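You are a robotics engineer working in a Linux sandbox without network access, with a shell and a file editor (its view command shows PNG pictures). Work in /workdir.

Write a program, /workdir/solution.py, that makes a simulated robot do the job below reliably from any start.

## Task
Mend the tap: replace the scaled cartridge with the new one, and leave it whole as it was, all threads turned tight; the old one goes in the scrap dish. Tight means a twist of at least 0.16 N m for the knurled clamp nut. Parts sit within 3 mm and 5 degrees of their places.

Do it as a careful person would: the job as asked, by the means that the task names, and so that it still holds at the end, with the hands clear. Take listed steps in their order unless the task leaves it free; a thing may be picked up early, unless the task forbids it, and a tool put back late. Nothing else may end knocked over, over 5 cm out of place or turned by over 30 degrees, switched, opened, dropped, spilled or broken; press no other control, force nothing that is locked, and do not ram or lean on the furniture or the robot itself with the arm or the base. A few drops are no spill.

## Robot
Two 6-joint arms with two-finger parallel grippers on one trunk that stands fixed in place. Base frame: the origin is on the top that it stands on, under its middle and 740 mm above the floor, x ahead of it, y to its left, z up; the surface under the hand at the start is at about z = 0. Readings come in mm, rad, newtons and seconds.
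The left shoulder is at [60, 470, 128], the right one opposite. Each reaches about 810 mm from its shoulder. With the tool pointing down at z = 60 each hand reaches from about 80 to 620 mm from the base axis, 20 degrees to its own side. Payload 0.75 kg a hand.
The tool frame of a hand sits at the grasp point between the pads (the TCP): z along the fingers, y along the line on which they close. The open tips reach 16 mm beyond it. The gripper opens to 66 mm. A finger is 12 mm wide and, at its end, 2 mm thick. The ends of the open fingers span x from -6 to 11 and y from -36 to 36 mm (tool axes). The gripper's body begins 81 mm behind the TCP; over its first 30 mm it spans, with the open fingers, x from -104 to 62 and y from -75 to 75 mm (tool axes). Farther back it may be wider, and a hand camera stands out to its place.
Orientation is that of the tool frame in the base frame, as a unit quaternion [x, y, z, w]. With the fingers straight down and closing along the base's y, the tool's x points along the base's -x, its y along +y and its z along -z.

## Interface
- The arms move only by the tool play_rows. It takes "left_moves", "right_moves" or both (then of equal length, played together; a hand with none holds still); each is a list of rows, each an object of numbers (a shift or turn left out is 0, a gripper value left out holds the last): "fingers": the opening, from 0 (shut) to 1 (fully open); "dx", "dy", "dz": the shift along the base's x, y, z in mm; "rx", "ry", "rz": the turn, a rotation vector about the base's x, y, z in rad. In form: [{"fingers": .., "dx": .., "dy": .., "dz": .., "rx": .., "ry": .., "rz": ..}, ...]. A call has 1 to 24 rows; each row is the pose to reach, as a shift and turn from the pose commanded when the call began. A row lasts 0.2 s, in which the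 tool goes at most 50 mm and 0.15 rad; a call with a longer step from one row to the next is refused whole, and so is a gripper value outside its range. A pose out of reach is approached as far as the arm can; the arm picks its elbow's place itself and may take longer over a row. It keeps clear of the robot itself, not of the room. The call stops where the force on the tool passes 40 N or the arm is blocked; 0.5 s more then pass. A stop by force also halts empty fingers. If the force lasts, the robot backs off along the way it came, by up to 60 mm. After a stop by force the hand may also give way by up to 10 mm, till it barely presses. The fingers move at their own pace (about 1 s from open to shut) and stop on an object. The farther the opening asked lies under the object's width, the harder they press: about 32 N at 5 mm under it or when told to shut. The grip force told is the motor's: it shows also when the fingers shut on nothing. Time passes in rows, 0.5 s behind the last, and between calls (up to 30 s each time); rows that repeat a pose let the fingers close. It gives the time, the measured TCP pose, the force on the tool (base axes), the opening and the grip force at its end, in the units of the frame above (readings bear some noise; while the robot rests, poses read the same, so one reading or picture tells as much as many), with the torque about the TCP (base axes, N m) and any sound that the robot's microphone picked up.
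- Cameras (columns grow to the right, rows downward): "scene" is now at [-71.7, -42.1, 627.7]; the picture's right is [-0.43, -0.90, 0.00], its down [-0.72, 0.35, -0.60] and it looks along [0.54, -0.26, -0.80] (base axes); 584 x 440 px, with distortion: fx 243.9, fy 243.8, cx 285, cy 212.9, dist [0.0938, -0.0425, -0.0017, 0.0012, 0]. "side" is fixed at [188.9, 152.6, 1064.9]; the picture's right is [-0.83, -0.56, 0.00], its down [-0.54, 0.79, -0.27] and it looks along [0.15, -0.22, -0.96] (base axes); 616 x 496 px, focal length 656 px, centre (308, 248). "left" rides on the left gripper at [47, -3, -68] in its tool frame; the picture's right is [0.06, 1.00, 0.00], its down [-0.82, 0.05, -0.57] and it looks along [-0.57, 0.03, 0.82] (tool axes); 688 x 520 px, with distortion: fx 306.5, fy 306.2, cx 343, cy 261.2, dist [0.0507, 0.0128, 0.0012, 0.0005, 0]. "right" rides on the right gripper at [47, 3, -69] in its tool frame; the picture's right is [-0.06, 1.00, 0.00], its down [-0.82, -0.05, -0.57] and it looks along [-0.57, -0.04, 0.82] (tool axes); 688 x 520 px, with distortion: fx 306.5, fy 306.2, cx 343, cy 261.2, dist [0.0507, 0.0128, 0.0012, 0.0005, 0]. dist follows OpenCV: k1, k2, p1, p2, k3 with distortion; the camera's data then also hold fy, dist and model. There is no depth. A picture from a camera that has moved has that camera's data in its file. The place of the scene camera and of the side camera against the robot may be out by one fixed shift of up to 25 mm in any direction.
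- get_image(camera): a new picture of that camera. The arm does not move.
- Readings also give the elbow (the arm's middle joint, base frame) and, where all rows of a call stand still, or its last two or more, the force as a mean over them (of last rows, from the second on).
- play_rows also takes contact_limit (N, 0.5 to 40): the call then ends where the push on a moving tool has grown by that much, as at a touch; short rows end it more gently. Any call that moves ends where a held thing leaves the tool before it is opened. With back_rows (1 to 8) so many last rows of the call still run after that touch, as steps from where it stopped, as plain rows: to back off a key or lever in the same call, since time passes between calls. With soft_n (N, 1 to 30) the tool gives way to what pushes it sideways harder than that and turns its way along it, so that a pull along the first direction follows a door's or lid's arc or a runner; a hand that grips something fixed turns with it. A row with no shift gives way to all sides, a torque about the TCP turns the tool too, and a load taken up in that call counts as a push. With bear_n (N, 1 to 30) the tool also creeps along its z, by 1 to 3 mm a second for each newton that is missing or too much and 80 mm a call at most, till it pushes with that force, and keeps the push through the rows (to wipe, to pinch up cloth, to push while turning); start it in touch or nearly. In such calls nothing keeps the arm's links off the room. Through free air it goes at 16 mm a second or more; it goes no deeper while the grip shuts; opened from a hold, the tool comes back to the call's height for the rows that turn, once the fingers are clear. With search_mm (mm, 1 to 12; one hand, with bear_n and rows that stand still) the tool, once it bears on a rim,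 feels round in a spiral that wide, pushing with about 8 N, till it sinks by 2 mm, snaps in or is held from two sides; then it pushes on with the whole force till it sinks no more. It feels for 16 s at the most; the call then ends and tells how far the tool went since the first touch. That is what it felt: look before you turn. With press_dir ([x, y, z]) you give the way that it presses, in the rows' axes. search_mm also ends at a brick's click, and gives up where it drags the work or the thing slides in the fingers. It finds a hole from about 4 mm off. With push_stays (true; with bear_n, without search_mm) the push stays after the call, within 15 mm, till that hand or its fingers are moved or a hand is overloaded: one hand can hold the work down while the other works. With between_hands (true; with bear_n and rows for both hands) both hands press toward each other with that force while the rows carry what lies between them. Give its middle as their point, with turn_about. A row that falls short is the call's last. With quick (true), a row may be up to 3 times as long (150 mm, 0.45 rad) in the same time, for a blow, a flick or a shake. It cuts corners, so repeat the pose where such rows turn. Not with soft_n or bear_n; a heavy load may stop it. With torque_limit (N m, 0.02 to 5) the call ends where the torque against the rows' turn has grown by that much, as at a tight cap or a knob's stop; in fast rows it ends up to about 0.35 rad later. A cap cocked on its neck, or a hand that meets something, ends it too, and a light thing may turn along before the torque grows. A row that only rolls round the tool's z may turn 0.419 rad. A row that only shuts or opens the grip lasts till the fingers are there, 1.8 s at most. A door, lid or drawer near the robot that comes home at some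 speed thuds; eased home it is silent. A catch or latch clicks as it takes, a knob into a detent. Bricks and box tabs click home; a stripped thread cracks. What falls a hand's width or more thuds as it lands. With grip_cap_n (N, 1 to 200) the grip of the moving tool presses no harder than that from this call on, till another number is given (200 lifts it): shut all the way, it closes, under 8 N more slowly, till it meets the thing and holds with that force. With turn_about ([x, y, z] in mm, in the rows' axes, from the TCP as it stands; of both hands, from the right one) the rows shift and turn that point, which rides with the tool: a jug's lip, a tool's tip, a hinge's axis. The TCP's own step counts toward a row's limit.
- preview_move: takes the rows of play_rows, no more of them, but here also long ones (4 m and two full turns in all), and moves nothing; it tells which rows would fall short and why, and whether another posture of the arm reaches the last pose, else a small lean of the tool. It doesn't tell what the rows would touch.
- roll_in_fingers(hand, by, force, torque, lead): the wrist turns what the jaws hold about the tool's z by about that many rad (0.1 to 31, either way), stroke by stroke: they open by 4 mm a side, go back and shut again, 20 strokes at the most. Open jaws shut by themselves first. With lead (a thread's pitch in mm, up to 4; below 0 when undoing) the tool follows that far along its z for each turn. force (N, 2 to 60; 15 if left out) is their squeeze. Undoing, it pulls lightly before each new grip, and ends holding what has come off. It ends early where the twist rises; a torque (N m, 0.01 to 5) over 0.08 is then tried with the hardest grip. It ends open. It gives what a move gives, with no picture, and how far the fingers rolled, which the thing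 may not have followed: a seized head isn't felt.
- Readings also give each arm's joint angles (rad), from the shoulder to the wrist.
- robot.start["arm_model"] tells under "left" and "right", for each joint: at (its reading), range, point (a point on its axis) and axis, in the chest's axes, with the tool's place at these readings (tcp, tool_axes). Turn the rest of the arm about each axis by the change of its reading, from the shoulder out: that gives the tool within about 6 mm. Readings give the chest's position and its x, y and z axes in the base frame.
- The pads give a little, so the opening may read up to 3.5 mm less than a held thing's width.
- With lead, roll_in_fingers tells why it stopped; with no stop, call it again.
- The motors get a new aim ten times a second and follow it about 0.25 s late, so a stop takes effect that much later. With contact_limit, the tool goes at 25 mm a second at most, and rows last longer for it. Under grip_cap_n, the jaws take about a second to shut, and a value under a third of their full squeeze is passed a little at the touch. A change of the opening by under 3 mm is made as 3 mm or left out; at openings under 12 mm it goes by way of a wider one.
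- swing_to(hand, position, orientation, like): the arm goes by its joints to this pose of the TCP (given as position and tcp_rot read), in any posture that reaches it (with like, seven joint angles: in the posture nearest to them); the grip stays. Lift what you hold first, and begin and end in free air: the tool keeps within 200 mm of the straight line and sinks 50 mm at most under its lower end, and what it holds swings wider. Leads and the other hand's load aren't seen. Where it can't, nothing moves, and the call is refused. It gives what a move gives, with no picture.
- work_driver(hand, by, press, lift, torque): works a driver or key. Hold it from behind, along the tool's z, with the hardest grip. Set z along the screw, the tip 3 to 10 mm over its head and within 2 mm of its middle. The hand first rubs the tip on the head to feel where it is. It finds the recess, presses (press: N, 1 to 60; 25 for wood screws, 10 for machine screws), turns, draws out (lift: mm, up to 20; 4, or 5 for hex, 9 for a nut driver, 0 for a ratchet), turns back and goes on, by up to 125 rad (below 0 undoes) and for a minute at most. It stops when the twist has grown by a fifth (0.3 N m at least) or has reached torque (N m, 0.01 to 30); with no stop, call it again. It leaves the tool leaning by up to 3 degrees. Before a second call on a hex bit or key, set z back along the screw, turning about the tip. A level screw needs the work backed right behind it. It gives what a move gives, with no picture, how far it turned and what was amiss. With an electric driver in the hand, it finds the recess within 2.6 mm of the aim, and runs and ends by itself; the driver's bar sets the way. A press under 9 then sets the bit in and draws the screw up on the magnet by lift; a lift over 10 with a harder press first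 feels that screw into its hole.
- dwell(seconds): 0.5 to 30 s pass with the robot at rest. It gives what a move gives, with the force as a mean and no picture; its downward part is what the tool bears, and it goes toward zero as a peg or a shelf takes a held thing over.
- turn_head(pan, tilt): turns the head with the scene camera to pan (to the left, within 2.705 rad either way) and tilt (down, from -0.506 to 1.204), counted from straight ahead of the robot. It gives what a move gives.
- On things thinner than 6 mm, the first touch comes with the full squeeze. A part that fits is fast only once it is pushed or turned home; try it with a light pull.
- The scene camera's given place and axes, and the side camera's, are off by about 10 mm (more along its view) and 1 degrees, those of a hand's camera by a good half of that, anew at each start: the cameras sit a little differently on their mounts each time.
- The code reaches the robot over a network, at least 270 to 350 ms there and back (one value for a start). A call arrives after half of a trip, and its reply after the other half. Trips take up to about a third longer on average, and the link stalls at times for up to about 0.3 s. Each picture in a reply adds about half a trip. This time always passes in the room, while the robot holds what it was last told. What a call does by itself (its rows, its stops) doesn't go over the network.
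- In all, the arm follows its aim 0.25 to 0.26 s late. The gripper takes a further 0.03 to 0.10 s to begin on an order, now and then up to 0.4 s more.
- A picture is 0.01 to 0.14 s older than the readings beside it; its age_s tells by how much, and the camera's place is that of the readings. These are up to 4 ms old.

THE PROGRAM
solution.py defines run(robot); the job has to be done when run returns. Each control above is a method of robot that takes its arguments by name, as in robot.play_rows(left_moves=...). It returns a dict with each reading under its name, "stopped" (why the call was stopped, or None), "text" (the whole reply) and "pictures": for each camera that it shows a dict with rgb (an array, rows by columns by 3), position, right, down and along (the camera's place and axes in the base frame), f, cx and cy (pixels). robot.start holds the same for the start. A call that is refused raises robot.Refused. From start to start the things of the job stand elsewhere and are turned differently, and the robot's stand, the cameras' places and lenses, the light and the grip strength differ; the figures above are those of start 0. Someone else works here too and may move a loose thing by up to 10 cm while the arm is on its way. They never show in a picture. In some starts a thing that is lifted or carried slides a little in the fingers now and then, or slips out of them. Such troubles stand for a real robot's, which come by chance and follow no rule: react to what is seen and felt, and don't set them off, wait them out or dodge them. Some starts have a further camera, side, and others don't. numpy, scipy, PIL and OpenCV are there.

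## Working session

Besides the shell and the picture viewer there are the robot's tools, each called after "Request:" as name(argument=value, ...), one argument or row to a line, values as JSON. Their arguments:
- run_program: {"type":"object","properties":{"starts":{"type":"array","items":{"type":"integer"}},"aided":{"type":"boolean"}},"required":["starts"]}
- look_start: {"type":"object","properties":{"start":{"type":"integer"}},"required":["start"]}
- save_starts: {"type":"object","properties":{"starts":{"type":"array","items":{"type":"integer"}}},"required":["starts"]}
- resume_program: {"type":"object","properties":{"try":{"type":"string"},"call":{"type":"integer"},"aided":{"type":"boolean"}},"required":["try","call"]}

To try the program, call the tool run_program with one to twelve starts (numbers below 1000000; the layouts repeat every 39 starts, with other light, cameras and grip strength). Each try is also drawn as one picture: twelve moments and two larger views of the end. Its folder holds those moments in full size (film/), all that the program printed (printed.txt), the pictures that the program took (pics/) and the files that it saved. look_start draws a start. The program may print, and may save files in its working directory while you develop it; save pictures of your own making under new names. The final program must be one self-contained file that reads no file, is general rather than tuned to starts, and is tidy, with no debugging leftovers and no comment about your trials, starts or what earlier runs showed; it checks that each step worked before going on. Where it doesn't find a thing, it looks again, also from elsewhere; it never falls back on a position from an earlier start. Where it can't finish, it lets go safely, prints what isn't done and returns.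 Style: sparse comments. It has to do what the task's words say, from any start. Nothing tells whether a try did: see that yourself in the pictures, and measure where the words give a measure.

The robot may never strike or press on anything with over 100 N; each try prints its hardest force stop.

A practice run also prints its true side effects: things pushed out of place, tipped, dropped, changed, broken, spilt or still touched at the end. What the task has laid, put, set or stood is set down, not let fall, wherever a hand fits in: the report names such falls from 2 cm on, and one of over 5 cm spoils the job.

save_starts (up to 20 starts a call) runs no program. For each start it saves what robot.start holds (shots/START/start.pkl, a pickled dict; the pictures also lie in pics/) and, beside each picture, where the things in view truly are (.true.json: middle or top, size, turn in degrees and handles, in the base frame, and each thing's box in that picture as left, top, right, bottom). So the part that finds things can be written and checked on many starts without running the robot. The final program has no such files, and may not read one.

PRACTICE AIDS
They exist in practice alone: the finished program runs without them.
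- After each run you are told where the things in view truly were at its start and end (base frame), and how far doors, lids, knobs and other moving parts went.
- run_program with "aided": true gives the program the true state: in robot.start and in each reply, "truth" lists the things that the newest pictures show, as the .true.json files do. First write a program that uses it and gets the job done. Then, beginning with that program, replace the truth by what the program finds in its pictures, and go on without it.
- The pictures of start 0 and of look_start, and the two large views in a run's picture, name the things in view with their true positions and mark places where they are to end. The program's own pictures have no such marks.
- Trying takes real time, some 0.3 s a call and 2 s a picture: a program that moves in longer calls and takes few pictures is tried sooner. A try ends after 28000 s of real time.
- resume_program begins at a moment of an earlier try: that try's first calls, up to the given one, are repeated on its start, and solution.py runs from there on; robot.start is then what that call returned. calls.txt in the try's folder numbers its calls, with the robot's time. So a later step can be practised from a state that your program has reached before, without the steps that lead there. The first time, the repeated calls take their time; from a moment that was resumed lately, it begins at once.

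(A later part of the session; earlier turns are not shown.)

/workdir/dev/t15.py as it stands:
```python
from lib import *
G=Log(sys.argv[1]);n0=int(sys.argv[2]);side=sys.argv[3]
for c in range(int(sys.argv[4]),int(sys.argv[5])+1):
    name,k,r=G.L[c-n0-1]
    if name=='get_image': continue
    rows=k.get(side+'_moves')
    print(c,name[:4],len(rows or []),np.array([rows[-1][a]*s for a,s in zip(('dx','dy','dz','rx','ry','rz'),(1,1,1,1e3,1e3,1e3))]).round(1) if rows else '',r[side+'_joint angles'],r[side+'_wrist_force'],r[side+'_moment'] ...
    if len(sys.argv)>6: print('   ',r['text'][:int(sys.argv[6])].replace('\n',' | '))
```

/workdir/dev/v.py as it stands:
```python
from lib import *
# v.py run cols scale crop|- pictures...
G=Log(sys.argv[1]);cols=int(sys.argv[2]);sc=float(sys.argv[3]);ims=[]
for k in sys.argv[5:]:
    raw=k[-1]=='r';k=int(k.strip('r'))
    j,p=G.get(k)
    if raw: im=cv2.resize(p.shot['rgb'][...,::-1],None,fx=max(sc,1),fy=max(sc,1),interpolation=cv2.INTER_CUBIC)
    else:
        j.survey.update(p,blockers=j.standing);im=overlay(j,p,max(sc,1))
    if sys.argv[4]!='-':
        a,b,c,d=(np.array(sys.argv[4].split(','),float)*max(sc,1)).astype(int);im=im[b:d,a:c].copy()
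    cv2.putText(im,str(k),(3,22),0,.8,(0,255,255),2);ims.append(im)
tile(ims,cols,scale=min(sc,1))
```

```bash
cd /workdir && awk '$1>=370 && $1<=395 || /Trying/' runs/027_start111/dbg.txt | cut -c1-170 | sed 's/  */ /g' | sed -n '5,50p'; cd dev; python3 t15.py 027_start111 0 right 358 381; awk '$1>=150 && $1<=168' ../runs/027_start111/dbg.txt | cut -c1-200 | sed 's/  */ /g' | grep -v settle | head -14
```

```text
 370 p77 measure clamp nut outline 0.59 colour 1.0 [-0.49 -0.26 -0.13] tilt [0.75 0.03] spin 0.0 at [351.84 -44.39 180.46]
 370 p77 in hand [ 3.23 0. 53.3 ] [ 1.4 -0.02] width 44.5
 370 p77 settle 0 [ 3.92 -1.41 1.41] [-0.48 0.18 0.19]
 371 p77 settle 1 [ 2.55 0.66 13.46] [ 0.9 -0.77 0.29]
 372 p77 settle 2 [6.69 8.8 3.79] [ 1.66 -1.19 0. ]
Trying again: the right arm was held back
 374 p77 resync [ -0.53 43.4 -50. -1. 50. -6.62]
 376 p77 STOP stopped in row 9 (right hand): the arm was blocked; the commanded pose is now the measured one 45.3 [362.61 -70.13 192.2 ]
Trying again: the right arm stopped: stopped in row 9 (right hand): the arm was blocked; the commanded pose is now the measured one
 377 p77 resync [ -0.53 10. -10. -1. 10. -6.62]
 379 p77 STOP stopped in row 6 (right hand): the force on the tool passed its limit at 40 N (the readings are from after the stop); the commanded pose is now the meas
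Trying again: the right arm stopped: stopped in row 6 (right hand): the force on the tool passed its limit at 40 N (the readings are from after the stop); the commanded p
 380 p77 resync [ -0.53 10. -10. -1. 10. -6.62]
 382 p77 STOP stopped in row 7 (right hand): the force on the tool passed its limit at 40 N (the readings are from after the stop); the commanded pose is now the meas
Trying again: the right arm stopped: stopped in row 7 (right hand): the force on the tool passed its limit at 40 N (the readings are from after the stop); the commanded p
 383 p77 resync [ -0.53 10. -10. -1. 10. -6.62]
 385 p77 STOP stopped in row 7 (right hand): the arm was blocked; the commanded pose is now the measured one 44.0 [355.54 -66.52 169.74]
Trying again: the right arm stopped: stopped in row 7 (right hand): the arm was blocked; the commanded pose is now the measured one
 386 p77 resync [ -0.53 10. -10. -1. 10. -6.62]
 388 p77 settle 0 [ 2.26 2.03 -69.82] [ 0.61 -0.88 -0.29]
 389 p77 settle 1 [0. 2.22 1.67] [ 0.89 -0.74 -0.13]
 390 p77 drive lag 0.11 res 0.99 went 2.89 miss [-0.68 -0.32] z 60.04 F [1.6 1.1 3.2] 40.6 
 391 p77 drive lag 0.0 res 2.04 went 3.49 miss [-0.14 -0.32] z 56.55 F [1.4 0.9 4.2] 40.6 
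 392 p77 drive lag 0.39 res 1.55 went 2.61 miss [-0.36 -0.03] z 53.94 F [1.1 1.1 3.7] 40.6 
 393 p77 drive lag 0.0 res 0.18 went 3.88 miss [0.29 0.53] z 50.06 F [2. 2.1 2.5] 40.6 
 393 p77 down at [ 450.4 -172.53 -3.04]
Trying again: the clamp nut isn't where it should be
Trying again: the clamp nut isn't where it should be
Trying again: the clamp nut isn't where it should be
Trying again: the clamp nut isn't where it should be
Trying again: the clamp nut isn't where it should be
358 swin 0  [0.028, -0.344, 0.0, 1.571, -0.077, 1.92, 0.005] [7.5, 0.8, 6.8] [0.04, 0.21, -0.02]
359 play 0  [0.028, -0.344, 0.0, 1.571, -0.077, 1.92, 0.005] [6.9, 1.1, 7.6] [0.03, 0.19, 0.0]
360 play 0  [0.028, -0.344, 0.0, 1.571, -0.077, 1.92, 0.005] [6.8, 0.1, 6.6] [0.06, 0.2, -0.02]
361 play 18 [  87.5  310.4 -225.5    1.5   -1.5  545.5] [0.78, 0.335, 0.0, 1.538, -0.072, 1.299, 0.264] [-6.6, -7.6, -0.2] [-0.18, 0.21, 0.0]
363 play 8 [ -2.3   0.4 -62.3  -3.2   1.   25.2] [0.787, 0.408, 0.0, 1.63, -0.079, 1.122, 0.262] [2.1, 0.5, 3.8] [-0.11, 0.21, -0.04]
364 play 3 [ -0.6  -1.4  -4.2   0.4   9.  -12.1] [0.787, 0.41, 0.0, 1.639, -0.075, 1.112, 0.26] [1.7, 3.2, 4.0] [-0.26, 0.12, 0.01]
366 play 3 [0. 0. 0. 0. 0. 0.] [0.787, 0.414, 0.0, 1.639, -0.073, 1.115, 0.262] [0.9, 1.0, 5.3] [-0.22, 0.17, 0.0]
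367 play 14 [  2.4  -0.2  92.3  12.5 -25.7 -11.1] [0.787, 0.325, 0.0, 1.499, -0.077, 1.351, 0.26] [0.2, 0.0, -6.1] [0.24, -0.1, -0.02]
369 play 13 [-29.4 124.8 102.8   3.   28.6 -54.7] [0.986, 0.824, 0.0, 0.25, -0.061, 2.103, 0.469] [0.4, 0.2, 1.5] [-0.16, 0.02, 0.0]
371 play 3 [ 3.5 -4.6  2.5 -4.8 -3.   1.5] [0.983, 0.826, 0.0, 0.291, -0.061, 2.087, 0.466] [7.9, 12.9, 0.9] [-0.22, 0.12, -0.05]
372 play 4 [-3.5 -7.1  9.2 -7.5  5.8  0.9] [0.981, 0.812, 0.0, 0.284, -0.063, 2.124, 0.459] [8.2, 11.1, 1.0] [-0.11, 0.12, -0.04]
373 play 4 [  1.9   3.5 -18.  -28.5  21.6  -2.6] [0.979, 0.792, 0.0, 0.382, -0.058, 2.073, 0.459] [4.2, 7.3, -0.1] [-0.16, 0.02, -0.05]
374 play 5 [0. 0. 0. 0. 0. 0.] [0.979, 0.792, 0.0, 0.382, -0.058, 2.073, 0.459] [4.2, 6.4, -0.5] [-0.17, -0.05, -0.08]
375 swin 0  [0.979, 0.86, 0.0, 0.262, -0.059, 2.149, 0.457] [-4.7, -7.1, -2.1] [0.21, -0.08, 0.05]
376 play 12 [ 101.3 -120.7  -76.4   30.   -24.4   42.5] [0.922, 0.531, 0.0, 0.93, -0.005, 1.693, 0.192] [-10.1, -13.0, -6.8] [0.16, -0.12, 0.0]
377 play 5 [0. 0. 0. 0. 0. 0.] [0.923, 0.532, 0.0, 0.929, -0.005, 1.695, 0.192] [-10.2, -12.6, -5.3] [0.09, -0.16, 0.01]
378 swin 0  [0.925, 0.539, 0.0, 0.918, -0.005, 1.709, 0.192] [-6.3, -8.4, -2.8] [0.2, -0.17, 0.02]
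379 play 9 [  92.5  -99.3  -52.8  -72.9  -24.6 -192.9] [0.922, 0.496, 0.0, 1.018, 0.017, 1.609, 0.133] [-8.3, -9.8, -5.8] [0.16, -0.09, 0.03]
380 play 5 [0. 0. 0. 0. 0. 0.] [0.922, 0.496, 0.0, 1.018, 0.017, 1.609, 0.134] [-4.6, -3.8, -1.9] [-0.1, 0.12, 0.04]
381 swin 0  [0.922, 0.501, 0.0, 1.009, 0.016, 1.618, 0.134] [-7.5, -8.7, -2.9] [0.28, -0.2, -0.03]
 153 p38 plan clamp nut park right [40.46 0. ] [ 375.64 -169.78 8. ]
 155 p39 look 63 63 [354.87 -42.33] 114.99 [ 0.1 0.2 0.06 0.35 -0.09 0.3 ]
 155 p39 measure clamp nut outline 0.63 colour 1.0 [-0.39 -0.39 0. ] tilt [0. 0.] spin 0.0 at [354.79 -42.65 108.6 ]
 157 p40 look 50 50 [354.77 -42.38] 115.03 [ 0.09 -0.09 0.05 -0.06 0.21 -0.1 ]
 157 p40 measure clamp nut outline 0.6 colour 1.0 [0.12 0. 0. ] tilt [0. 0.] spin 0.0 at [354.81 -42.69 108.6 ]
 159 p40 grip 44.2 32.6
 160 p40 drive lag 2.9 res -4.38 went 1.1 miss [0.28 0.35] z 143.07 F [ -7.4 -11.4 -0.4] 44.2 poppop
 161 p40 drive lag 5.75 res 1.28 went 5.15 miss [0.32 0.11] z 148.22 F [ -7.6 -10.1 -5.9] 44.2 poppop
 162 p40 drive lag 4.3 res 1.71 went 4.95 miss [-0.23 -0.24] z 153.17 F [ -7.9 -12.2 -6.8] 44.2 poppop
 163 p40 STOP stopped in row 5 (right hand): the held thing left the tool; the commanded pose is now the measured one 8.6 [357.5 -40.17 183.04]
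 167 p40 == 4 take off the clamp nut t 330 real 508
 168 p41 look 57 64 [354.77 -42.5 ] 114.96 [ 0.11 -0.15 -0.04 -0.01 0.1 -0.08]
 168 p41 find clamp nut 0.46 [413.32 -20.66]
 168 p41 measure clamp nut outline 0.38 colour 0.62 [-6.02 3.34 0. ] tilt [0. 0.] spin 0.0 at [407.3 -17.31 8. ]
```

```bash
cd /workdir/dev && python3 v.py 027_start111 3 0.75 - 40r 76r 77r 78r 79r 102r 2>&1 | tail -3
```

```text
(no output)
```

View /workdir/dev/m.png

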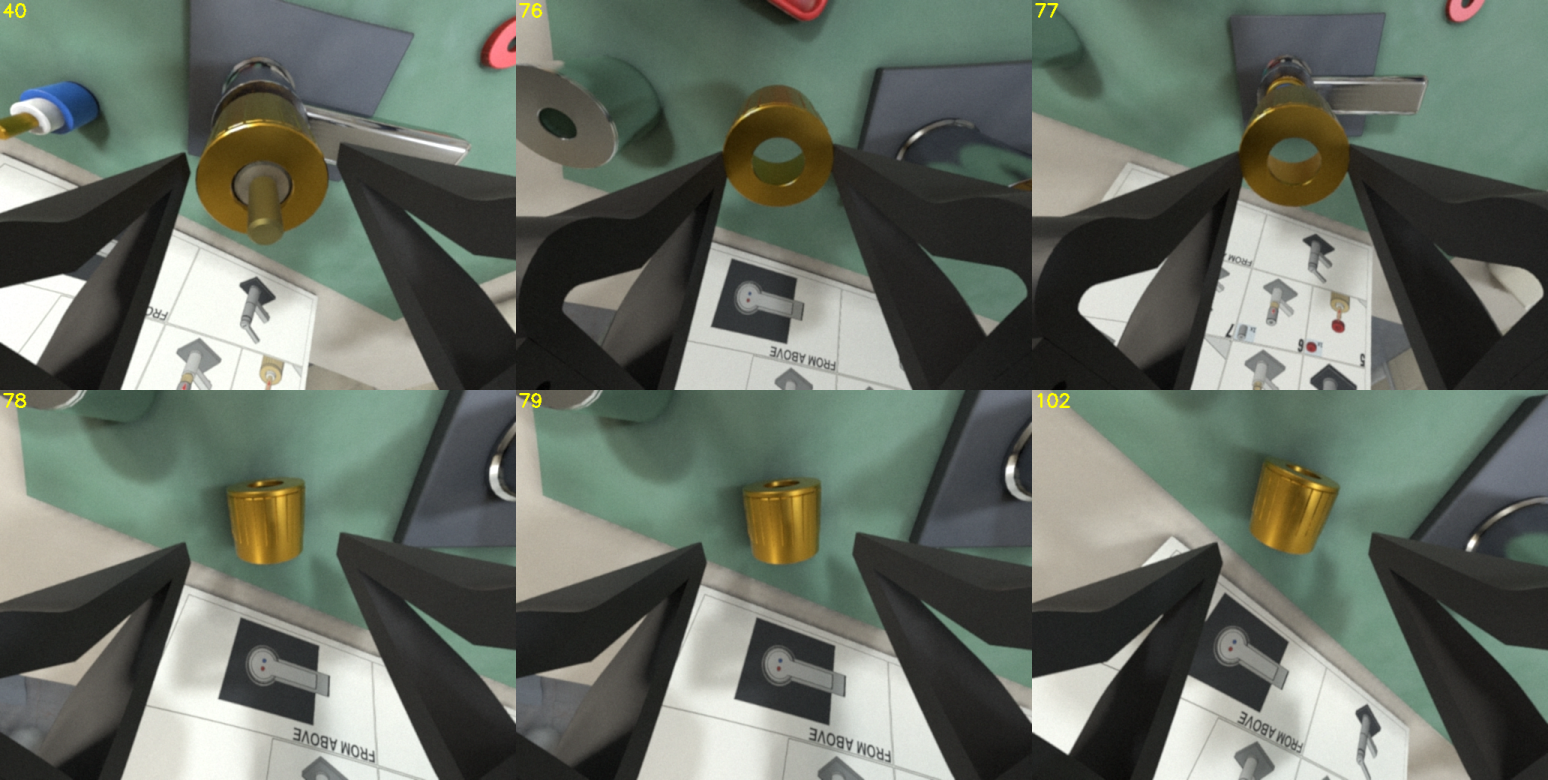

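```bash
cd /workdir; wc -l src/*.py; cat dev/build.sh; cat dev/wrap.py; cat src/a_base.py
```

```text
  314 src/a_base.py
  290 src/b_see.py
  155 src/c_parts.py
   81 src/d_plan.py
  310 src/e_job.py
  475 src/f_job.py
 1625 total
#!/bin/bash
# build.sh [checkpoint] [experiment.py]  -> dev build of solution.py
cd /workdir
cat src/*.py dev/wrap.py > solution.py
echo "RESUME = '${1:+/workdir/$1}'" >> solution.py
[ -n "$2" ] && cat $2 >> solution.py
python3 -m py_compile solution.py && wc -l solution.py


import pickle as _pk, time as _tm, traceback as _tb, os as _os, io as _io
class _Rec:
    def __init__(s, robot):
        s._r = robot; s.start = robot.start; s.Refused = robot.Refused; s.log = []; s.t = robot.start.get('t', 0); s.npic = 0; s.truth = {}; s.now = {}; s.n0 = 0; s.job = None; s.pics = []
        s._tr(robot.start)
    def _tr(s, r):
        if r.get('truth'): s.now = {t['name']: t for t in r['truth'] if 'centre' in t}
    def __getattr__(s, name):
        def f(**k):
            r = getattr(s._r, name)(**k); s._tr(r); s.t = r.get('t', s.t)
            d = dict(r)
            if r.get('pictures'):
                s.npic += 1
                d['pictures'] = {c: {a: (cv2.imencode('.png', b)[1] if a == 'rgb' else b) for a, b in p.items()} for c, p in r['pictures'].items()}
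                d['state'] = _dumps(s.job)
            s.log.append((name, k, d))
            return r
        return f
def _dumps(o):
    class P(_pk.Pickler):
        def persistent_id(s, x):
            if isinstance(x, _Rec): return 'REC'
            if isinstance(x, Picture): return 'NONE'
            if isinstance(x, type) and globals().get(x.__name__) is x and x.__name__ in ('Job', 'Arm', 'Survey', 'Part'): return x.__name__
    b = _io.BytesIO(); P(b).dump(o); return b.getvalue()
def _loads(b):
    class U(_pk.Unpickler):
        def persistent_load(s, x): return None if x == 'NONE' else globals().get(x)
    return U(_io.BytesIO(b)).load()
_print = print
def print(*a):
    _print(*a); _print(*a, file=DBG, flush=True)
def dbg(*a):
    _print(f'{REC.n0 + len(REC.log):4d} p{REC.npic:<3d}', *[np.round(x, 2) if isinstance(x, (float, np.floating)) else x for x in a], file=DBG, flush=True)
TN = {'tap': 'mixer tap body', 'lever': 'tap lever', 'shroud': 'chrome shroud', 'limiter ring': 'heat limiter ring', 'clamp nut': 'knurled clamp nut', 'old cartridge': 'scaled cartridge'}
def tru(*parts):
    for p in parts:
        t = REC.now.get(TN.get(p.name, p.name))
        if t:
            c = np.array(t['centre'][:2]); a = np.radians(t['yaw'])
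            c = c + {'tap': 32.5, 'lever': 36}.get(p.name, 0) * np.array([np.cos(a), np.sin(a)])
            dbg('      T', p.name, c.round(1), 'z', t['foot_top_z'], 'yaw', t['yaw'], 'tilt', t['tilt'])
_steps = Job.steps
def _wrapped(job):
    REC.job = job
    def mk(i, name, step):
        def f():
            dbg('==', i, name, 't', round(REC.t), 'real', round(_tm.time() - T0))
            open(f'ck{i:02d}_{REC.n0 + len(REC.log)}.pkl', 'wb').write(_dumps((job, REC.n0 + len(REC.log), i, REC.truth)))
            return step()
        return f
    return [(name, mk(i, name, step)) for i, (name, step) in enumerate(_steps(job))][FIRST:LAST]
Job.steps = _wrapped
_run = run
FIRST, LAST = 0, None
def run(robot):
    np.set_printoptions(precision=2, suppress=True, linewidth=200)
    global REC, T0, FIRST, DBG
    DBG = open('dbg.txt', 'w')
    REC = _Rec(robot); T0 = _tm.time()
    if robot.start.get('t', 0) > 0 and RESUME:
        got = _loads(open(RESUME, 'rb').read())
        job, REC.n0, FIRST, REC.truth = (_loads(got[1]), got[2], got[3], {}) if got[0] == 'state' else got
        fresh = {p.name: p for p in make_parts()}
        for p in job.parts:
            for k, v in fresh[p.name].__dict__.items():
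                if k not in ('on_tap', 'pose') and not (k == 'lost' and hasattr(p, k)): setattr(p, k, v)
        for a in job.arms: a.heard = getattr(a, 'heard', ''); a.in_step = getattr(a, 'in_step', True)
        def init(s, robot):
            s.around = None; s.__dict__.update(job.__dict__)
        Job.__init__ = init
    try: _run(REC)
    except Exception: print(_tb.format_exc())
    print('real', round(_tm.time() - T0), 'cpu', round(_tm.process_time()), 'calls', len(REC.log), 'pics', REC.npic, 't', round(REC.t))
    blob = _pk.dumps((robot.start, REC.log))
    for i in range(0, len(blob), 20_000_000): open(f'log.pkl.{i // 20_000_000:02d}', 'wb').write(blob[i:i + 20_000_000])
from contextlib import contextmanager, suppress
from copy import copy
from functools import partial

import cv2
import numpy as np
from scipy.spatial.transform import Rotation

UP = np.array([0.0, 0.0, 1.0])
FULL_OPEN = 66.0
TIP = 16.0
PAD = np.array([3.5, 0.0, TIP])


class Trouble(Exception):
    """The job can't go on."""


class Mishap(Trouble):
    """A step went wrong and may be tried again."""


def turn(axis, angle):
    """Rotation matrices about a base axis (0, 1, 2) for any array of angles."""
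    angle = np.asarray(angle, float)
    i, j = (axis + 1) % 3, (axis + 2) % 3
    m = np.zeros(angle.shape + (3, 3))
    m[..., axis, axis] = 1
    m[..., i, i] = m[..., j, j] = np.cos(angle)
    m[..., j, i] = np.sin(angle)
    m[..., i, j] = -m[..., j, i]
    return m


def from_rotvec(v):
    return cv2.Rodrigues(np.asarray(v, float))[0]


def to_rotvec(m):
    return Rotation.from_matrix(m).as_rotvec()


def norm(v):
    return np.linalg.norm(v, axis=-1)


def unit(v):
    return v / (norm(v)[..., None] + 1e-12)


def wrap(angle):
    return (angle + np.pi) % (2 * np.pi) - np.pi


def frame(position=(0, 0, 0), rotation=np.eye(3)):
    position, rotation = np.asarray(position, float), np.asarray(rotation, float)
    m = np.zeros(np.broadcast_shapes(position.shape[:-1], rotation.shape[:-2]) + (4, 4))
    m[..., :3, :3], m[..., :3, 3], m[..., 3, 3] = rotation, position, 1
    return m


def flat(x, y, yaw, z=0.0):
    return frame((x, y, z), turn(2, yaw))


def shifted(pose, by):
    return frame(pose[..., :3, 3] + by, pose[..., :3, :3])


def nudged(pose, six):
    return pose @ frame(six[:3], from_rotvec(six[3:]))


def apply(pose, points):
    return np.asarray(points, float) @ np.swapaxes(pose[..., :3, :3], -1, -2) + pose[..., None, :3, 3]


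def heading(v):
    return np.arctan2(v[..., 1], v[..., 0])


def downward(yaw, tilt=0.0):
    """Tool axes: camera looking towards yaw, fingers leaning that way by tilt."""
    return turn(2, yaw) @ turn(1, np.pi - np.asarray(tilt))


def camera_pose(shot):
    u, _, v = np.linalg.svd(np.array([shot["right"], shot["down"], shot["along"]], float).T)
    return frame(shot["position"], u @ v)


class Arm:
    """Kinematics and motion of one arm. Joint vectors are true angles: reading + offset."""

    JOINTS = [0, 1, 3, 4, 5, 6]
    STIFFNESS = 1e3 * np.array([43, 200, 190, 10, 37, 10])

    def __init__(self, robot, side):
        self.robot, self.side = robot, side
        model = robot.start["arm_model"][side]
        point = np.array(model["point"]) + robot.start["chest position"]
        at = np.array(model["at"])[self.JOINTS]
        self.limits = np.array(model["range"])[self.JOINTS]
        self.sense = np.sign(model["axis"][0][2])
        self.shoulder = point[1]
        upper = point[3] - point[1]
        self.upper = norm(upper)
        self.crook = np.arcsin(upper @ turn(2, self.sense * at[0])[:, 0] / self.upper) - at[1]
        self.fore = norm(point[5] - point[3])
        self.hand = norm(np.array(model["tcp"]) - model["point"][5])
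        self.given_mount = np.linalg.inv(self.tool(at)) @ camera_pose(robot.start["pictures"][side])
        self.offset, self.sag, self.heard = np.zeros(6), np.zeros(6), ""
        self.take(robot.start)
        self.command, self.in_step = self.tool(self.reading), False

    def links(self, q):
        """Elbow, wrist and tool frame."""
        q = np.moveaxis(np.asarray(q, float), -1, 0)
        base = turn(2, self.sense * q[0])
        elbow = self.shoulder + self.upper * (base @ turn(1, q[1] + self.crook))[..., 2]
        fore = base @ turn(1, q[1] + q[2] - np.pi / 2)
        wrist = elbow + self.fore * fore[..., 0]
        axes = fore @ turn(0, self.sense * q[3]) @ turn(1, q[4]) @ turn(0, self.sense * q[5]) @ turn(1, np.pi / 2)
        return elbow, wrist, frame(wrist + self.hand * axes[..., 2], axes)

    def tool(self, q):
        return self.links(q)[2]

    def joints(self, pose, roll=0.0):
        """Inverse kinematics; a pose out of reach gives a straight elbow."""
        w = pose[..., :3, 3] - self.hand * pose[..., :3, 2] - self.shoulder
        yaw, d = heading(w), norm(w)
        bend = np.arccos(np.clip((d * d - self.upper**2 - self.fore**2) / (2 * self.upper * self.fore), -1, 1))
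        lean = np.arccos(w[..., 2] / d) - np.arctan2(self.fore * np.sin(bend), self.upper + self.fore * np.cos(bend))
        fore = turn(2, yaw) @ turn(1, lean + bend - np.pi / 2)
        m = np.swapaxes(fore, -1, -2) @ pose[..., :3, :3] @ turn(1, -np.pi / 2)
        last = self.sense * np.arctan2(m[..., 0, 1], m[..., 0, 2])
        return np.stack([self.sense * yaw, lean - self.crook, bend + self.crook,
                         self.sense * np.arctan2(m[..., 1, 0], -m[..., 2, 0]),
                         np.arccos(np.clip(m[..., 0, 0], -1, 1)), roll + wrap(last - roll)], -1)

    def spare(self, q):
        """Distance from the joint limits, the straight elbow and the straight wrist."""
        low, high = self.limits.T.copy()
        low[2], low[3], high[3], low[4] = self.crook + 0.15, -1.5, 1.5, 0.3
        return np.minimum(q - self.offset - low, high - q + self.offset).min(-1)

    @property
    def q(self):
        return self.reading + self.offset

    @property
    def pose(self):
        return self.tool(self.q)

    @property
    def tips(self):
        return apply(self.pose, [PAD])[0]

    def take(self, reply):
        q = np.array(reply[self.side + "_joint angles"])[self.JOINTS]
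        # The position reading is finer than the joint readings.
        here = self.tool(q)[:3, 3]
        jac = (self.tool(q + 1e-4 * np.eye(6))[:, :3, 3] - here).T / 1e-4
        miss = np.array(reply[self.side + "_position"]) - here
        self.reading = q + jac.T @ np.linalg.solve(jac @ jac.T + 150**2 * np.eye(3), miss)
        self.width = reply[self.side + "_gripper_width"]
        self.squeeze = reply[self.side + "_finger_force"]
        self.force = np.array(reply[self.side + "_wrist_force"])
        self.moment = np.array(reply[self.side + "_moment"])
        self.heard += str(reply.get("heard", ""))

    def resistance(self, way):
        """The force against going up (1) or down (-1): the mean of what elbow and shoulder tell, less friction."""
        _, wrist, tool = self.links(self.reading)
        out = unit((wrist - self.shoulder) * (1, 1, 0))
        by_shoulder = np.cross(wrist - self.shoulder, self.force) @ np.cross(out, UP) / ((tool[:3, 3] - self.shoulder) @ out)
        return -way * (self.force[2] + by_shoulder) / 2 - 2

    def band(self, q):
        """How far a command has to lead each joint before friction lets it move."""
        reach = norm((self.tool(q)[:3, 3] - self.shoulder)[:2])
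        return np.array([1.6, 0.023 * reach, 5.2, 2.0, 2.0, 2.0]) * 1e-3

    def sides(self):
        """Where the command lies within each joint's band, from -1 to 1."""
        return np.clip((self.joints(self.command, self.reading[5]) - self.reading - self.sag) / self.band(self.q), -1, 1)

    def swing(self, pose):
        """Goes to a pose as it is read; from then on the command is known."""
        like = np.insert(self.joints(pose), 2, 0.0)
        reply = self.robot.swing_to(hand=self.side, position=pose[:3, 3].tolist(), like=like.tolist(),
                                    orientation=Rotation.from_matrix(pose[:3, :3]).as_quat().tolist())
        self.take(reply)
        self.command = self.tool(self.reading) if reply["stopped"] else pose
        self.sag, self.in_step = np.clip(self.sag, -0.01, 0.01), not reply["stopped"]

    def play(self, commands, fingers=None, **options):
        """Sends commanded tool poses as rows; returns why the call stopped, or None."""
        rows, spin = [], np.zeros(3)
        for pose in commands:
            v = to_rotvec(pose[:3, :3] @ self.command[:3, :3].T)
            spin = min(v, v - 2 * np.pi * unit(v), key=lambda w: norm(w - spin))
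            values = np.r_[pose[:3, 3] - self.command[:3, 3], spin]
            rows.append(dict(zip(("dx", "dy", "dz", "rx", "ry", "rz"), map(float, values))))
            if fingers is not None:
                rows[-1]["fingers"] = float(np.clip(fingers / FULL_OPEN, 0, 1))
        reply = self.robot.play_rows(**{self.side + "_moves": rows}, **options)
        self.take(reply)
        stopped = reply["stopped"] or ("out of reach" if "out of reach" in reply["text"] else None)
        self.command = self.tool(self.reading) if stopped else commands[-1]
        self.in_step &= not stopped and np.abs(self.sag).max() < 0.04
        if stopped:
            dbg("   STOP", stopped, self.width, self.pose[:3, 3])
        return stopped

    def obey(self, commands, fingers=None):
        """Sends commanded joint vectors, one a row; a long first step is split up."""
        first = np.linalg.inv(self.command) @ self.tool(commands[0])
        rows = int(max(norm(first[:3, 3]) / 40, norm(to_rotvec(first[:3, :3])) / 0.125))
        commands = list(np.linspace(self.joints(self.command, commands[0][5]), commands[0], rows + 2)[1:-1]) + list(commands)
        for i in range(0, len(commands), 24):
            stopped = self.play(list(self.tool(commands[i:i + 24])), fingers)
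            if stopped:
                raise Mishap("the " + self.side + " arm stopped: " + stopped)

    def follow(self, path, fingers=None):
        """Runs along joint vectors, one a row, leading each joint by its friction band."""
        side, mark, commands = self.sides(), self.q, []
        for q in path:
            moves = np.abs(q - mark) > 8e-4
            side, mark = np.where(moves, np.sign(q - mark), side), np.where(moves, q, mark)
            commands.append(mark - self.offset + self.sag + self.band(q) * side)
        self.obey(commands + commands[-1:] * 2, fingers)
        if np.abs(mark - self.q).max() > 0.12:
            raise Mishap("the " + self.side + " arm was held back")
        self.sag = np.clip(self.sag + mark - self.q, -0.05, 0.05)

    def sweep(self, *stops):
        """Rows through joint vectors, straight in joint space, eased at both ends."""
        path = np.concatenate([stops[:1]] + [np.linspace(a, b, 13)[1:] for a, b in zip(stops, stops[1:])])
        poses = self.tool(path)
        shift = norm(np.diff(poses[:, :3, 3], axis=0))
        angle = norm(to_rotvec(poses[1:, :3, :3] @ np.swapaxes(poses[:-1, :3, :3], 1, 2)))
        rows = np.r_[0, np.cumsum(np.maximum(shift / 30, angle / 0.11) + 1e-6)]
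        n = int(np.ceil(rows[-1]))
        pace = np.r_[0.5, np.ones(n - 1), 0.35, 0.15] if n > 1 else np.ones(1)
        return list(np.array([np.interp(np.cumsum(pace) / pace.sum() * rows[-1], rows, q) for q in path.T]).T)

    def slide(self, pose, step=10.0):
        """Moves the tool in a straight line."""
        here = self.pose
        way, spin = pose[:3, 3] - here[:3, 3], to_rotvec(pose[:3, :3] @ here[:3, :3].T)
        n = max(1, int(np.ceil(max(norm(way) / step, norm(spin) / 0.08))))
        self.follow([self.joints(frame(here[:3, 3] + way * t, from_rotvec(spin * t) @ here[:3, :3]), self.q[5])
                     for t in np.arange(1, n + 1) / n])

    def settle(self, pose, point, across=0.5, height=1.0):
        """Comes down in free air till a point of the tool is where the pose has it."""
        point = np.r_[point, 1]
        for n in range(9):
            miss = (pose @ point - self.pose @ point)[:3]
            spin = to_rotvec(pose[:3, :3] @ self.pose[:3, :3].T)
            dbg("      settle", n, miss, np.degrees(spin))
            if norm(miss[:2]) < across + 0.08 * n and abs(miss[2]) < height and norm(spin) < 0.03:
                return
            if norm(miss[:2]) > 5 or norm(spin) > 0.03 or not -9 < miss[2] < height:
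                self.slide(shifted(pose, 4 * UP))
                continue
            near = self.tool(self.q + 1e-4 * np.eye(6))
            jac = np.c_[(near @ point - self.pose @ point)[:, :3],
                        40 * to_rotvec(near[:, :3, :3] @ self.pose[:3, :3].T)].T / 1e-4
            dq = np.linalg.solve(jac, np.eye(6)[2] * miss[2] * 0.85 * (miss[2] < -height))
            # Sideways corrections are left to the joints with the least friction.
            light = [0, 3, 4, 5]
            if norm(miss[:2]) > 0.7 * across:
                dq[light] += 0.8 * np.linalg.lstsq(jac[:, light], np.r_[miss[:2], 0, 40 * spin], rcond=None)[0]
            self.follow([self.q + dq])

    def drive(self, way, longest=4.0, aim=None):
        """Goes straight up (1) or down (-1) step by step. Yields how far it is held back, and by what force."""
        line, side = shifted(self.pose, -self.pose[2, 3] * UP), self.sides()
        aim = self.tips if aim is None else aim
        lag, step, trim = 0.0, min(4.0, longest), np.zeros(6)
        while lag < 100:
            height = self.pose[2, 3]
            path = self.joints(shifted(line, np.outer(height + way * step * np.array([0, 0.5, 1, 1]), UP)), self.q[5])
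            side = np.where(np.abs(path[2] - path[0]) > 1e-4 * step, np.sign(path[2] - path[0]), side)
            # The lag is taken up by bending each joint as an upright force does, so nothing pushes sideways.
            jac = (apply(self.tool(self.q + 1e-4 * np.eye(6)), [PAD])[:, 0] - self.tips).T / 1e-4
            bend = jac[2] / self.STIFFNESS
            lead = self.band(self.q) * side + way * lag * bend / (jac[2] @ bend) + trim
            stopped = self.play(list(self.tool(path[1:] - self.offset + self.sag + lead)))
            if stopped and "force" not in stopped:
                raise Mishap("the " + self.side + " arm stopped: " + stopped)
            went, miss = way * (self.pose[2, 3] - height), (aim - self.tips)[:2]
            lag, force = (np.inf, np.inf) if stopped else (max(0.0, lag + step - went), self.resistance(way))
            step = min(2 * step, longest) if lag < 3 else min(7.0, 2 * longest) if went < 1.5 and force < 14 else 3.5
            trim[[0, 4]] += np.linalg.lstsq(jac[:2, [0, 4]], 0.7 * unit(miss) * max(norm(miss) - 0.4, 0), rcond=None)[0]
            trim = np.clip(trim, -0.025, 0.025) * (0.9, 0, 0, 0, 1, 0)
            dbg("      drive lag", lag, "res", self.resistance(way), "went", went, "miss", miss, "z", self.pose[2, 3], "F", self.force, self.width, self.heard)
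            yield lag, force

    def relax(self):
        """Takes the push off."""
        self.obey([self.reading + self.sag] * 2)

    def roll(self, angle, step=0.4, **options):
        """Turns the last joint alone, clockwise as seen from behind the tool."""
        angles = np.linspace(0, angle, int(np.ceil(abs(angle) / step)) + 1)[1:]
        return self.play(list(self.command @ frame(rotation=turn(2, np.r_[angles, angle]))), **options)

    def grip(self, opening, force=200):
        self.play([self.command] * 3, fingers=opening, grip_cap_n=force)
```

```bash
cd /workdir; cat src/c_parts.py src/d_plan.py
```

```text
def circle(radius, z, count):
    return radius * turn(2, np.linspace(0, 2 * np.pi, count, endpoint=False))[..., 0] + z * UP


def box(half, bottom, top):
    return grid((-half[0], half[0]), (-half[1], half[1]), (bottom, top)).reshape(-1, 3)


class Part:
    """A round part, with its frame in the middle of its underside.

    solid: radius, bottom and top of its stacked cylinders; limb: the same, after a distance along x.
    edges: radius and height of circles that show; faces: the same, with the colour seen from above.
    seat: height of the underside on the tap; tip: how far above that the fingertips hold it.
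    entry: height of the underside at which it meets its first close fit.
    ledge: radius and height at which fingertips can push it down; push: with what force.
    snaps: it is heard going home; least: the score of its outline from which it counts as seen.
    """

    def __init__(self, name, solid, edges=(), faces=(), seat=0, tip=0, entry=0, ledge=None, push=0, snaps=False,
                 limb=(), least=0.4):
        self.name, self.edges, self.faces, self.seat, self.tip, self.entry = name, edges, faces, seat, tip, entry
        self.ledge, self.push, self.snaps, self.least = ledge, push, snaps, least
        self.solid, self.limb = np.array(solid, float), np.array(limb, float).reshape(-1, 4)
        self.blocks = np.vstack([np.insert(self.solid, 0, 0, 1), self.limb])
        self.radius, self.height = self.solid[:, 0].max(), self.solid[:, 2].max()
        self.posts = np.array([(x, 0, radius, top) for x, radius, _, top in self.blocks])
        # The pose is counted from the tap while the part is on it.
        self.on_tap, self.pose, self.lost = False, None, False

    def put_on_tap(self):
        self.on_tap, self.pose = True, flat(0, 0, 0, self.seat)

    def shapes(self, pose, margin=0.0):
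        return [apply(pose, np.vstack([circle(radius + margin, z, 16) for z in (bottom, top)]) + (x, 0, 0))
                for x, radius, bottom, top in self.blocks]

    def hides(self, points, eye, margin=-0.15):
        ray = eye - points
        hidden = np.zeros(len(points), bool)
        for x, radius, bottom, top in self.blocks:
            start = points[:, :2] - (x, 0)
            nearest = -(start * ray[:, :2]).sum(1) / ((ray[:, :2]**2).sum(1) + 1e-9)
            ends = np.sort((np.array([[bottom + 0.2], [top - 0.2]]) - points[:, 2]) / (ray[:, 2] + 1e-9), 0)
            t = np.clip(nearest, np.maximum(ends[0], 0), ends[1])
            hidden |= (ends[1] > 0) & (norm(start + t[:, None] * ray[:, :2]) < radius + margin)
        return hidden

    def outline(self, pose, eye):
        """Points and directions of the edges that show from eye."""
        eye = (eye - pose[:3, 3]) @ pose[:3, :3]
        points = [circle(radius, z, int(12 + 2 * radius)) for radius, z in self.edges]
        along = [unit(np.cross(UP, ring)) for ring in points]
        for radius, bottom, top in self.solid:
            if norm(eye[:2]) > 1.05 * radius and top - bottom > 5:
                z = np.linspace(bottom + 1.5, top - 1.5, int((top - bottom) / 4))
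                for side in (-1, 1):
                    out = turn(2, heading(eye) + side * np.arccos(radius / norm(eye[:2])))[:, 0]
                    points.append(radius * out + z[:, None] * UP)
                    along.append(np.tile(UP, (len(z), 1)))
        points, along = np.vstack(points), np.vstack(along)
        shown = ~self.hides(points, eye)
        return apply(pose, points[shown]), along[shown] @ pose[:3, :3].T

    def match(self, picture, pose, moves, pivot, others=()):
        """Scores the outline after each move (a shift and a turn about the pivot)."""
        eye = picture.camera[:3, 3]
        points, along = self.outline(pose, eye)
        shown = in_sight(points, picture, others)
        if shown.sum() < 8:
            return np.zeros(len(moves))
        points, along = points[shown], along[shown]
        normal = picture.normals(points, unit(np.cross(along, points - eye)), along, picture.camera)[1]
        uv = picture.project(points + moves[:, None, :3] + np.cross(moves[:, None, 3:], points - pivot))
        apart = np.sort(np.abs(((uv - uv[len(uv) // 2]) * normal).sum(-1)).max(1))
        across = normal * np.clip(0.6 * apart[min(len(apart) - 1, 4)], 1.0, 4.0)
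        contrast = norm(sample(picture.root, uv + across) - sample(picture.root, uv - across))
        shown = picture.shows(uv)
        return (shown * contrast / (contrast + 1.0)).sum(1) / np.maximum(shown.sum(1), 0.5 * len(points) + 1)

    def fit(self, picture, pose, ways, pivot=None, first=9, others=(), leads=3):
        """Searches along the ways (each the largest move), finer and finer. Returns the pose and its score."""
        ways, pivot = np.array(ways, float), pose[:3, 3] if pivot is None else pivot
        steps = grid(*[np.linspace(-1, 1, first)] * len(ways)).reshape(-1, len(ways))
        scores = self.match(picture, pose, steps @ ways, pivot, others) - 1e-4 * norm(steps)
        finer, found = ways * 2.4 / (first - 1), []
        for i in {*np.argsort(-scores)[:leads], *[len(steps) // 2] * (leads > 1)}:
            move = steps[i] @ ways
            moved = frame(pivot + move[:3], from_rotvec(move[3:])) @ frame(-pivot) @ pose
            done = np.abs(finer * (1, 1, 1, 30, 30, 30)).max() < 0.08
            found.append((moved, scores[i]) if done else self.fit(picture, moved, finer, pivot + move[:3], 5, others, 1))
        return max(found, key=lambda result: result[1])

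    def colour_match(self, picture, poses, rings=None):
        """For each pose, how well the faces' colours agree, and how much of them is in view."""
        agree, shown = [], []
        for radius, z, colour in rings or self.faces:
            uv = picture.project(apply(poses, circle(radius, z, 12)))
            shown.append(picture.shows(uv))
            agree.append(sample(picture.likeness(colour), uv) * shown[-1])
        return np.mean(agree, (0, -1)) / np.maximum(np.mean(shown, (0, -1)), 0.4), np.mean(shown, (0, -1))

    def search(self, pictures, places):
        """Scores places for the part standing there, with the board round it."""
        poses, total, views = frame(places), 0.0, 0.0
        for picture in pictures:
            agree, shown = self.colour_match(picture, poses)
            round_it = self.colour_match(picture, poses, [(self.radius + 5, self.solid[0, 2], "green")])[0]
            total, views = total + shown * agree * np.minimum(0.3 + round_it, 0.8 + 0.2 * round_it), views + shown
        return total / np.maximum(views, 0.6 + 0.1 * len(pictures))


def lever_turn(picture, pose):
    """By how much the lever is turned from the pose, told by the red and the blue dot on it; else zero."""
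    span = np.arange(-16, 16.1, 0.25)
    points = grid(span, span, [24.3])[:, :, 0]
    rgb = sample(picture.rgb, picture.project(apply(pose, points)))
    dots = []
    for channel in (0, 2):
        tint = (rgb[..., channel] - np.delete(rgb, channel, -1).max(-1)) / (rgb.mean(-1) + 25)
        peaks = cv2.GaussianBlur(tint, (0, 0), 5) - cv2.GaussianBlur(tint, (0, 0), 16)
        peaks[norm(points[..., :2]) > 12] = 0
        near = norm(points - points.reshape(-1, 3)[peaks.argmax()]) < 5.5
        low, high = np.percentile(tint[near], (25, 90))
        if high - low < 0.1:
            return 0.0
        dots.append(points[near & (tint > (low + high) / 2)].mean(0))
    return wrap(heading(dots[0] - dots[1]) + np.pi / 2) if 11 < norm(dots[0] - dots[1]) < 15.5 else 0.0


def make_cartridge(name, body, boss):
    return Part(name, [(15, 0, 36), (10, 36, 51), (5, 51, 74)], [(15, 0), (15, 36), (10, 36), (10, 51), (5, 51), (5, 74)],
                [(12.5, 36, body), (12.5, 26, body), (7.5, 51, boss), (2, 73, "brass")],
                seat=98, tip=24, entry=116, ledge=(12, 36), push=25, least=0.33)


def make_parts():
    return [
        Part("tap", [(26, PLATE_TOP, 98), (19, 98, 116)], limb=[(x, 16, 76, 96) for x in range(36, 109, 12)]),
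        Part("lever", [(24, 0, 20.5), (20, 20.5, 24.3)], [(24, 0), (24, 20.5), (20, 24.3)], [(15, 24.3, "not green")],
             seat=160, tip=4, entry=172, ledge=(8, 24.3), push=30, snaps=True,
             limb=[(x, 13, 14 + x / 6, 25 + x / 6) for x in range(26, 87, 10)]),
        Part("shroud", [(26, 0, 60.8), (25.6, 60.8, 61.4)], [(26, 0), (25.6, 61.4), (8.2, 61.4)],
             [(13, 61.4, "not green"), (22, 61.4, "not green")],
             seat=98, tip=30, entry=145, ledge=(15, 61.4), push=30, snaps=True, least=0.33),
        Part("limiter ring", [(14.9, 0, 8)], [(14.9, 0), (14.9, 8), (5.7, 8)], [(8, 8, "red"), (12.5, 8, "red")],
             seat=149, tip=3, entry=172, ledge=(9, 8), push=10),
        Part("clamp nut", [(22.8, 0, 41.2)], [(22.8, 0), (22.8, 41.2), (11, 41.2)],
             [(14, 41, "brass"), (20, 41, "brass")], seat=104, tip=16, entry=116),
        Part("thrust collar", [(14.9, 0, 8)], [(14.9, 0), (14.9, 8), (10.9, 8)], [(13, 8, "white")],
             seat=134, tip=3.5, entry=149, ledge=(12, 8), push=10),
        make_cartridge("old cartridge", "tan", "tan"), make_cartridge("new cartridge", "blue", "white"),
        Part("scrap dish", [(70, 0, 12)], faces=[(25, 4, "red"), (45, 6, "red")])]


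# Things stand in the way as posts: x, y, radius, top.
PLATE_POSTS = [(x, y, 42, 23) for x in (-25, 20, 65) for y in (-30, 30)]
POLE = [(0, 0, 60, 700)]
DISH_FLOOR = 12.0


def placed(pose, posts):
    posts = np.array(posts, float).reshape(-1, 4)
    return np.c_[apply(pose, posts[:, :3] * (1, 1, 0))[:, :2], posts[:, 2], posts[:, 3] + pose[2, 3]]


def hand_points(opening):
    """Points on the fingers, the camera and the gripper's body, in the tool frame."""
    fingers = [(x, side * (opening / 2 + out), TIP - back)
               for back in (0, 15, 30, 50, 70) for x in (-1 - 0.36 * back, 9 + 0.35 * back)
               for out in (0.1 * back, 3 + 0.5 * back) for side in (-1, 1)]
    camera = [(x, y, -58) for x in (35, 66) for y in (-24, 0, 24)]
    body = [(x, y, -81) for x in np.linspace(-104, 62, 5) for y in np.linspace(-75, 75, 5)]
    return np.array(fingers + camera + body, float)


def load_points(part, in_hand):
    """Points on the underside and the handle of a held part, in the tool frame."""
    handle = [(x + radius, y, bottom) for x, radius, bottom, _ in part.limb[::2] for y in (-radius, radius)]
    return apply(in_hand, np.vstack([circle(part.radius, 0, 8), [(0, 0, 0)], np.reshape(handle, (-1, 3))]))


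def clearance(arm, q, points, posts, board):
    """Least distance of hand and forearm from the posts and from what stands round the board."""
    elbow, wrist, tool = arm.links(q)
    limb = [wrist + (tool[..., :3, 3] - wrist) * t for t in (0.2, 0.45)] + [wrist + (elbow - wrist) * t for t in np.linspace(0, 1, 8)]
    p = np.concatenate([apply(tool, points), np.stack(limb, -2)], -2).astype(np.float32)
    thick = np.r_[np.zeros(len(points)), np.full(len(limb), 42.0)]
    least = np.full(p.shape[:-1], np.inf)
    for x, y, radius, top in posts:
        least = np.minimum(least, np.maximum(np.hypot(p[..., 0] - x, p[..., 1] - y) - radius, p[..., 2] - top))
    local = apply(np.linalg.inv(board), p)
    behind = 0.87 * (BOARD_HALF[0] + 15 + 0.55 * local[..., 2] - local[..., 0])
    beside = np.maximum(BOARD_HALF[1] + 25 - np.abs(local[..., 1]), local[..., 2] - 120)
    beside = np.where(thick > 0, np.inf, beside)
    return (np.minimum(least, np.minimum(behind, beside)) - thick).min(-1)


def grasp_pose(part, pose, yaw, tilt):
    """The tool's pose that holds a part, for any arrays of part poses, yaws and tilts."""
    axes = downward(yaw, tilt)
    return frame(pose[..., :3, 3] + pose[..., :3, 2] * (part.tip + 5 * np.abs(np.sin(tilt))[..., None]) - axes @ PAD, axes)


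def within_reach(arm, pose):
    """The pose, drawn toward the shoulder as far as needed."""
    wrist = pose[:3, 3] - arm.hand * pose[:3, 2] - arm.shoulder
    most = np.sqrt(max((arm.upper + arm.fore - 9)**2 - wrist[2]**2, 1e4))
    return shifted(pose, -unit(wrist * (1, 1, 0)) * max(0.0, norm(wrist[:2]) - most))


def route(arm, goal, points, posts, board):
    """Joint rows to a pose: the lowest way that keeps clear, or else the clearest."""
    ends = np.array([arm.q, arm.joints(goal)])
    wanted = min(18.0, 0.75 * clearance(arm, ends, points, posts, board).min() - 0.5)
    top, best = max(arm.pose[2, 3], goal[2, 3]), (-np.inf, -np.inf, None)
    for height, lift_start, lift_end in [(top, 0, 0), (top, 1, 1)] + [
            (top + more, *lifts) for more in (25, 60, 110, 170, 240) for lifts in ((0, 1), (1, 0), (1, 1))]:
        stops = [ends[0]]
        for pose, q, lifted, order in ((arm.pose, ends[0], lift_start, 1), (goal, ends[1], lift_end, -1)):
            if lifted and height > pose[2, 3] + 3:
                for rise in np.linspace(0, height - pose[2, 3], 4)[1:][::order]:
                    stops.append(arm.joints(within_reach(arm, shifted(pose, rise * UP)), q[5]))
        rows = arm.sweep(*stops, ends[1])
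        dense = np.concatenate([np.linspace(a, b, 4)[1:] for a, b in zip([ends[0]] + rows, rows)])
        if arm.spare(dense).min() < min(0.05, arm.spare(ends).min() - 0.01):
            continue
        room = clearance(arm, dense, points, posts, board).min()
        if room >= wanted:
            return rows
        best = max(best, (room - 0.2 * len(rows), room, rows), key=lambda found: found[0])
    if best[1] < min(wanted - 3.0, 3.0):
        raise Mishap("no clear way for the " + arm.side + " hand")
    return best[2]
```

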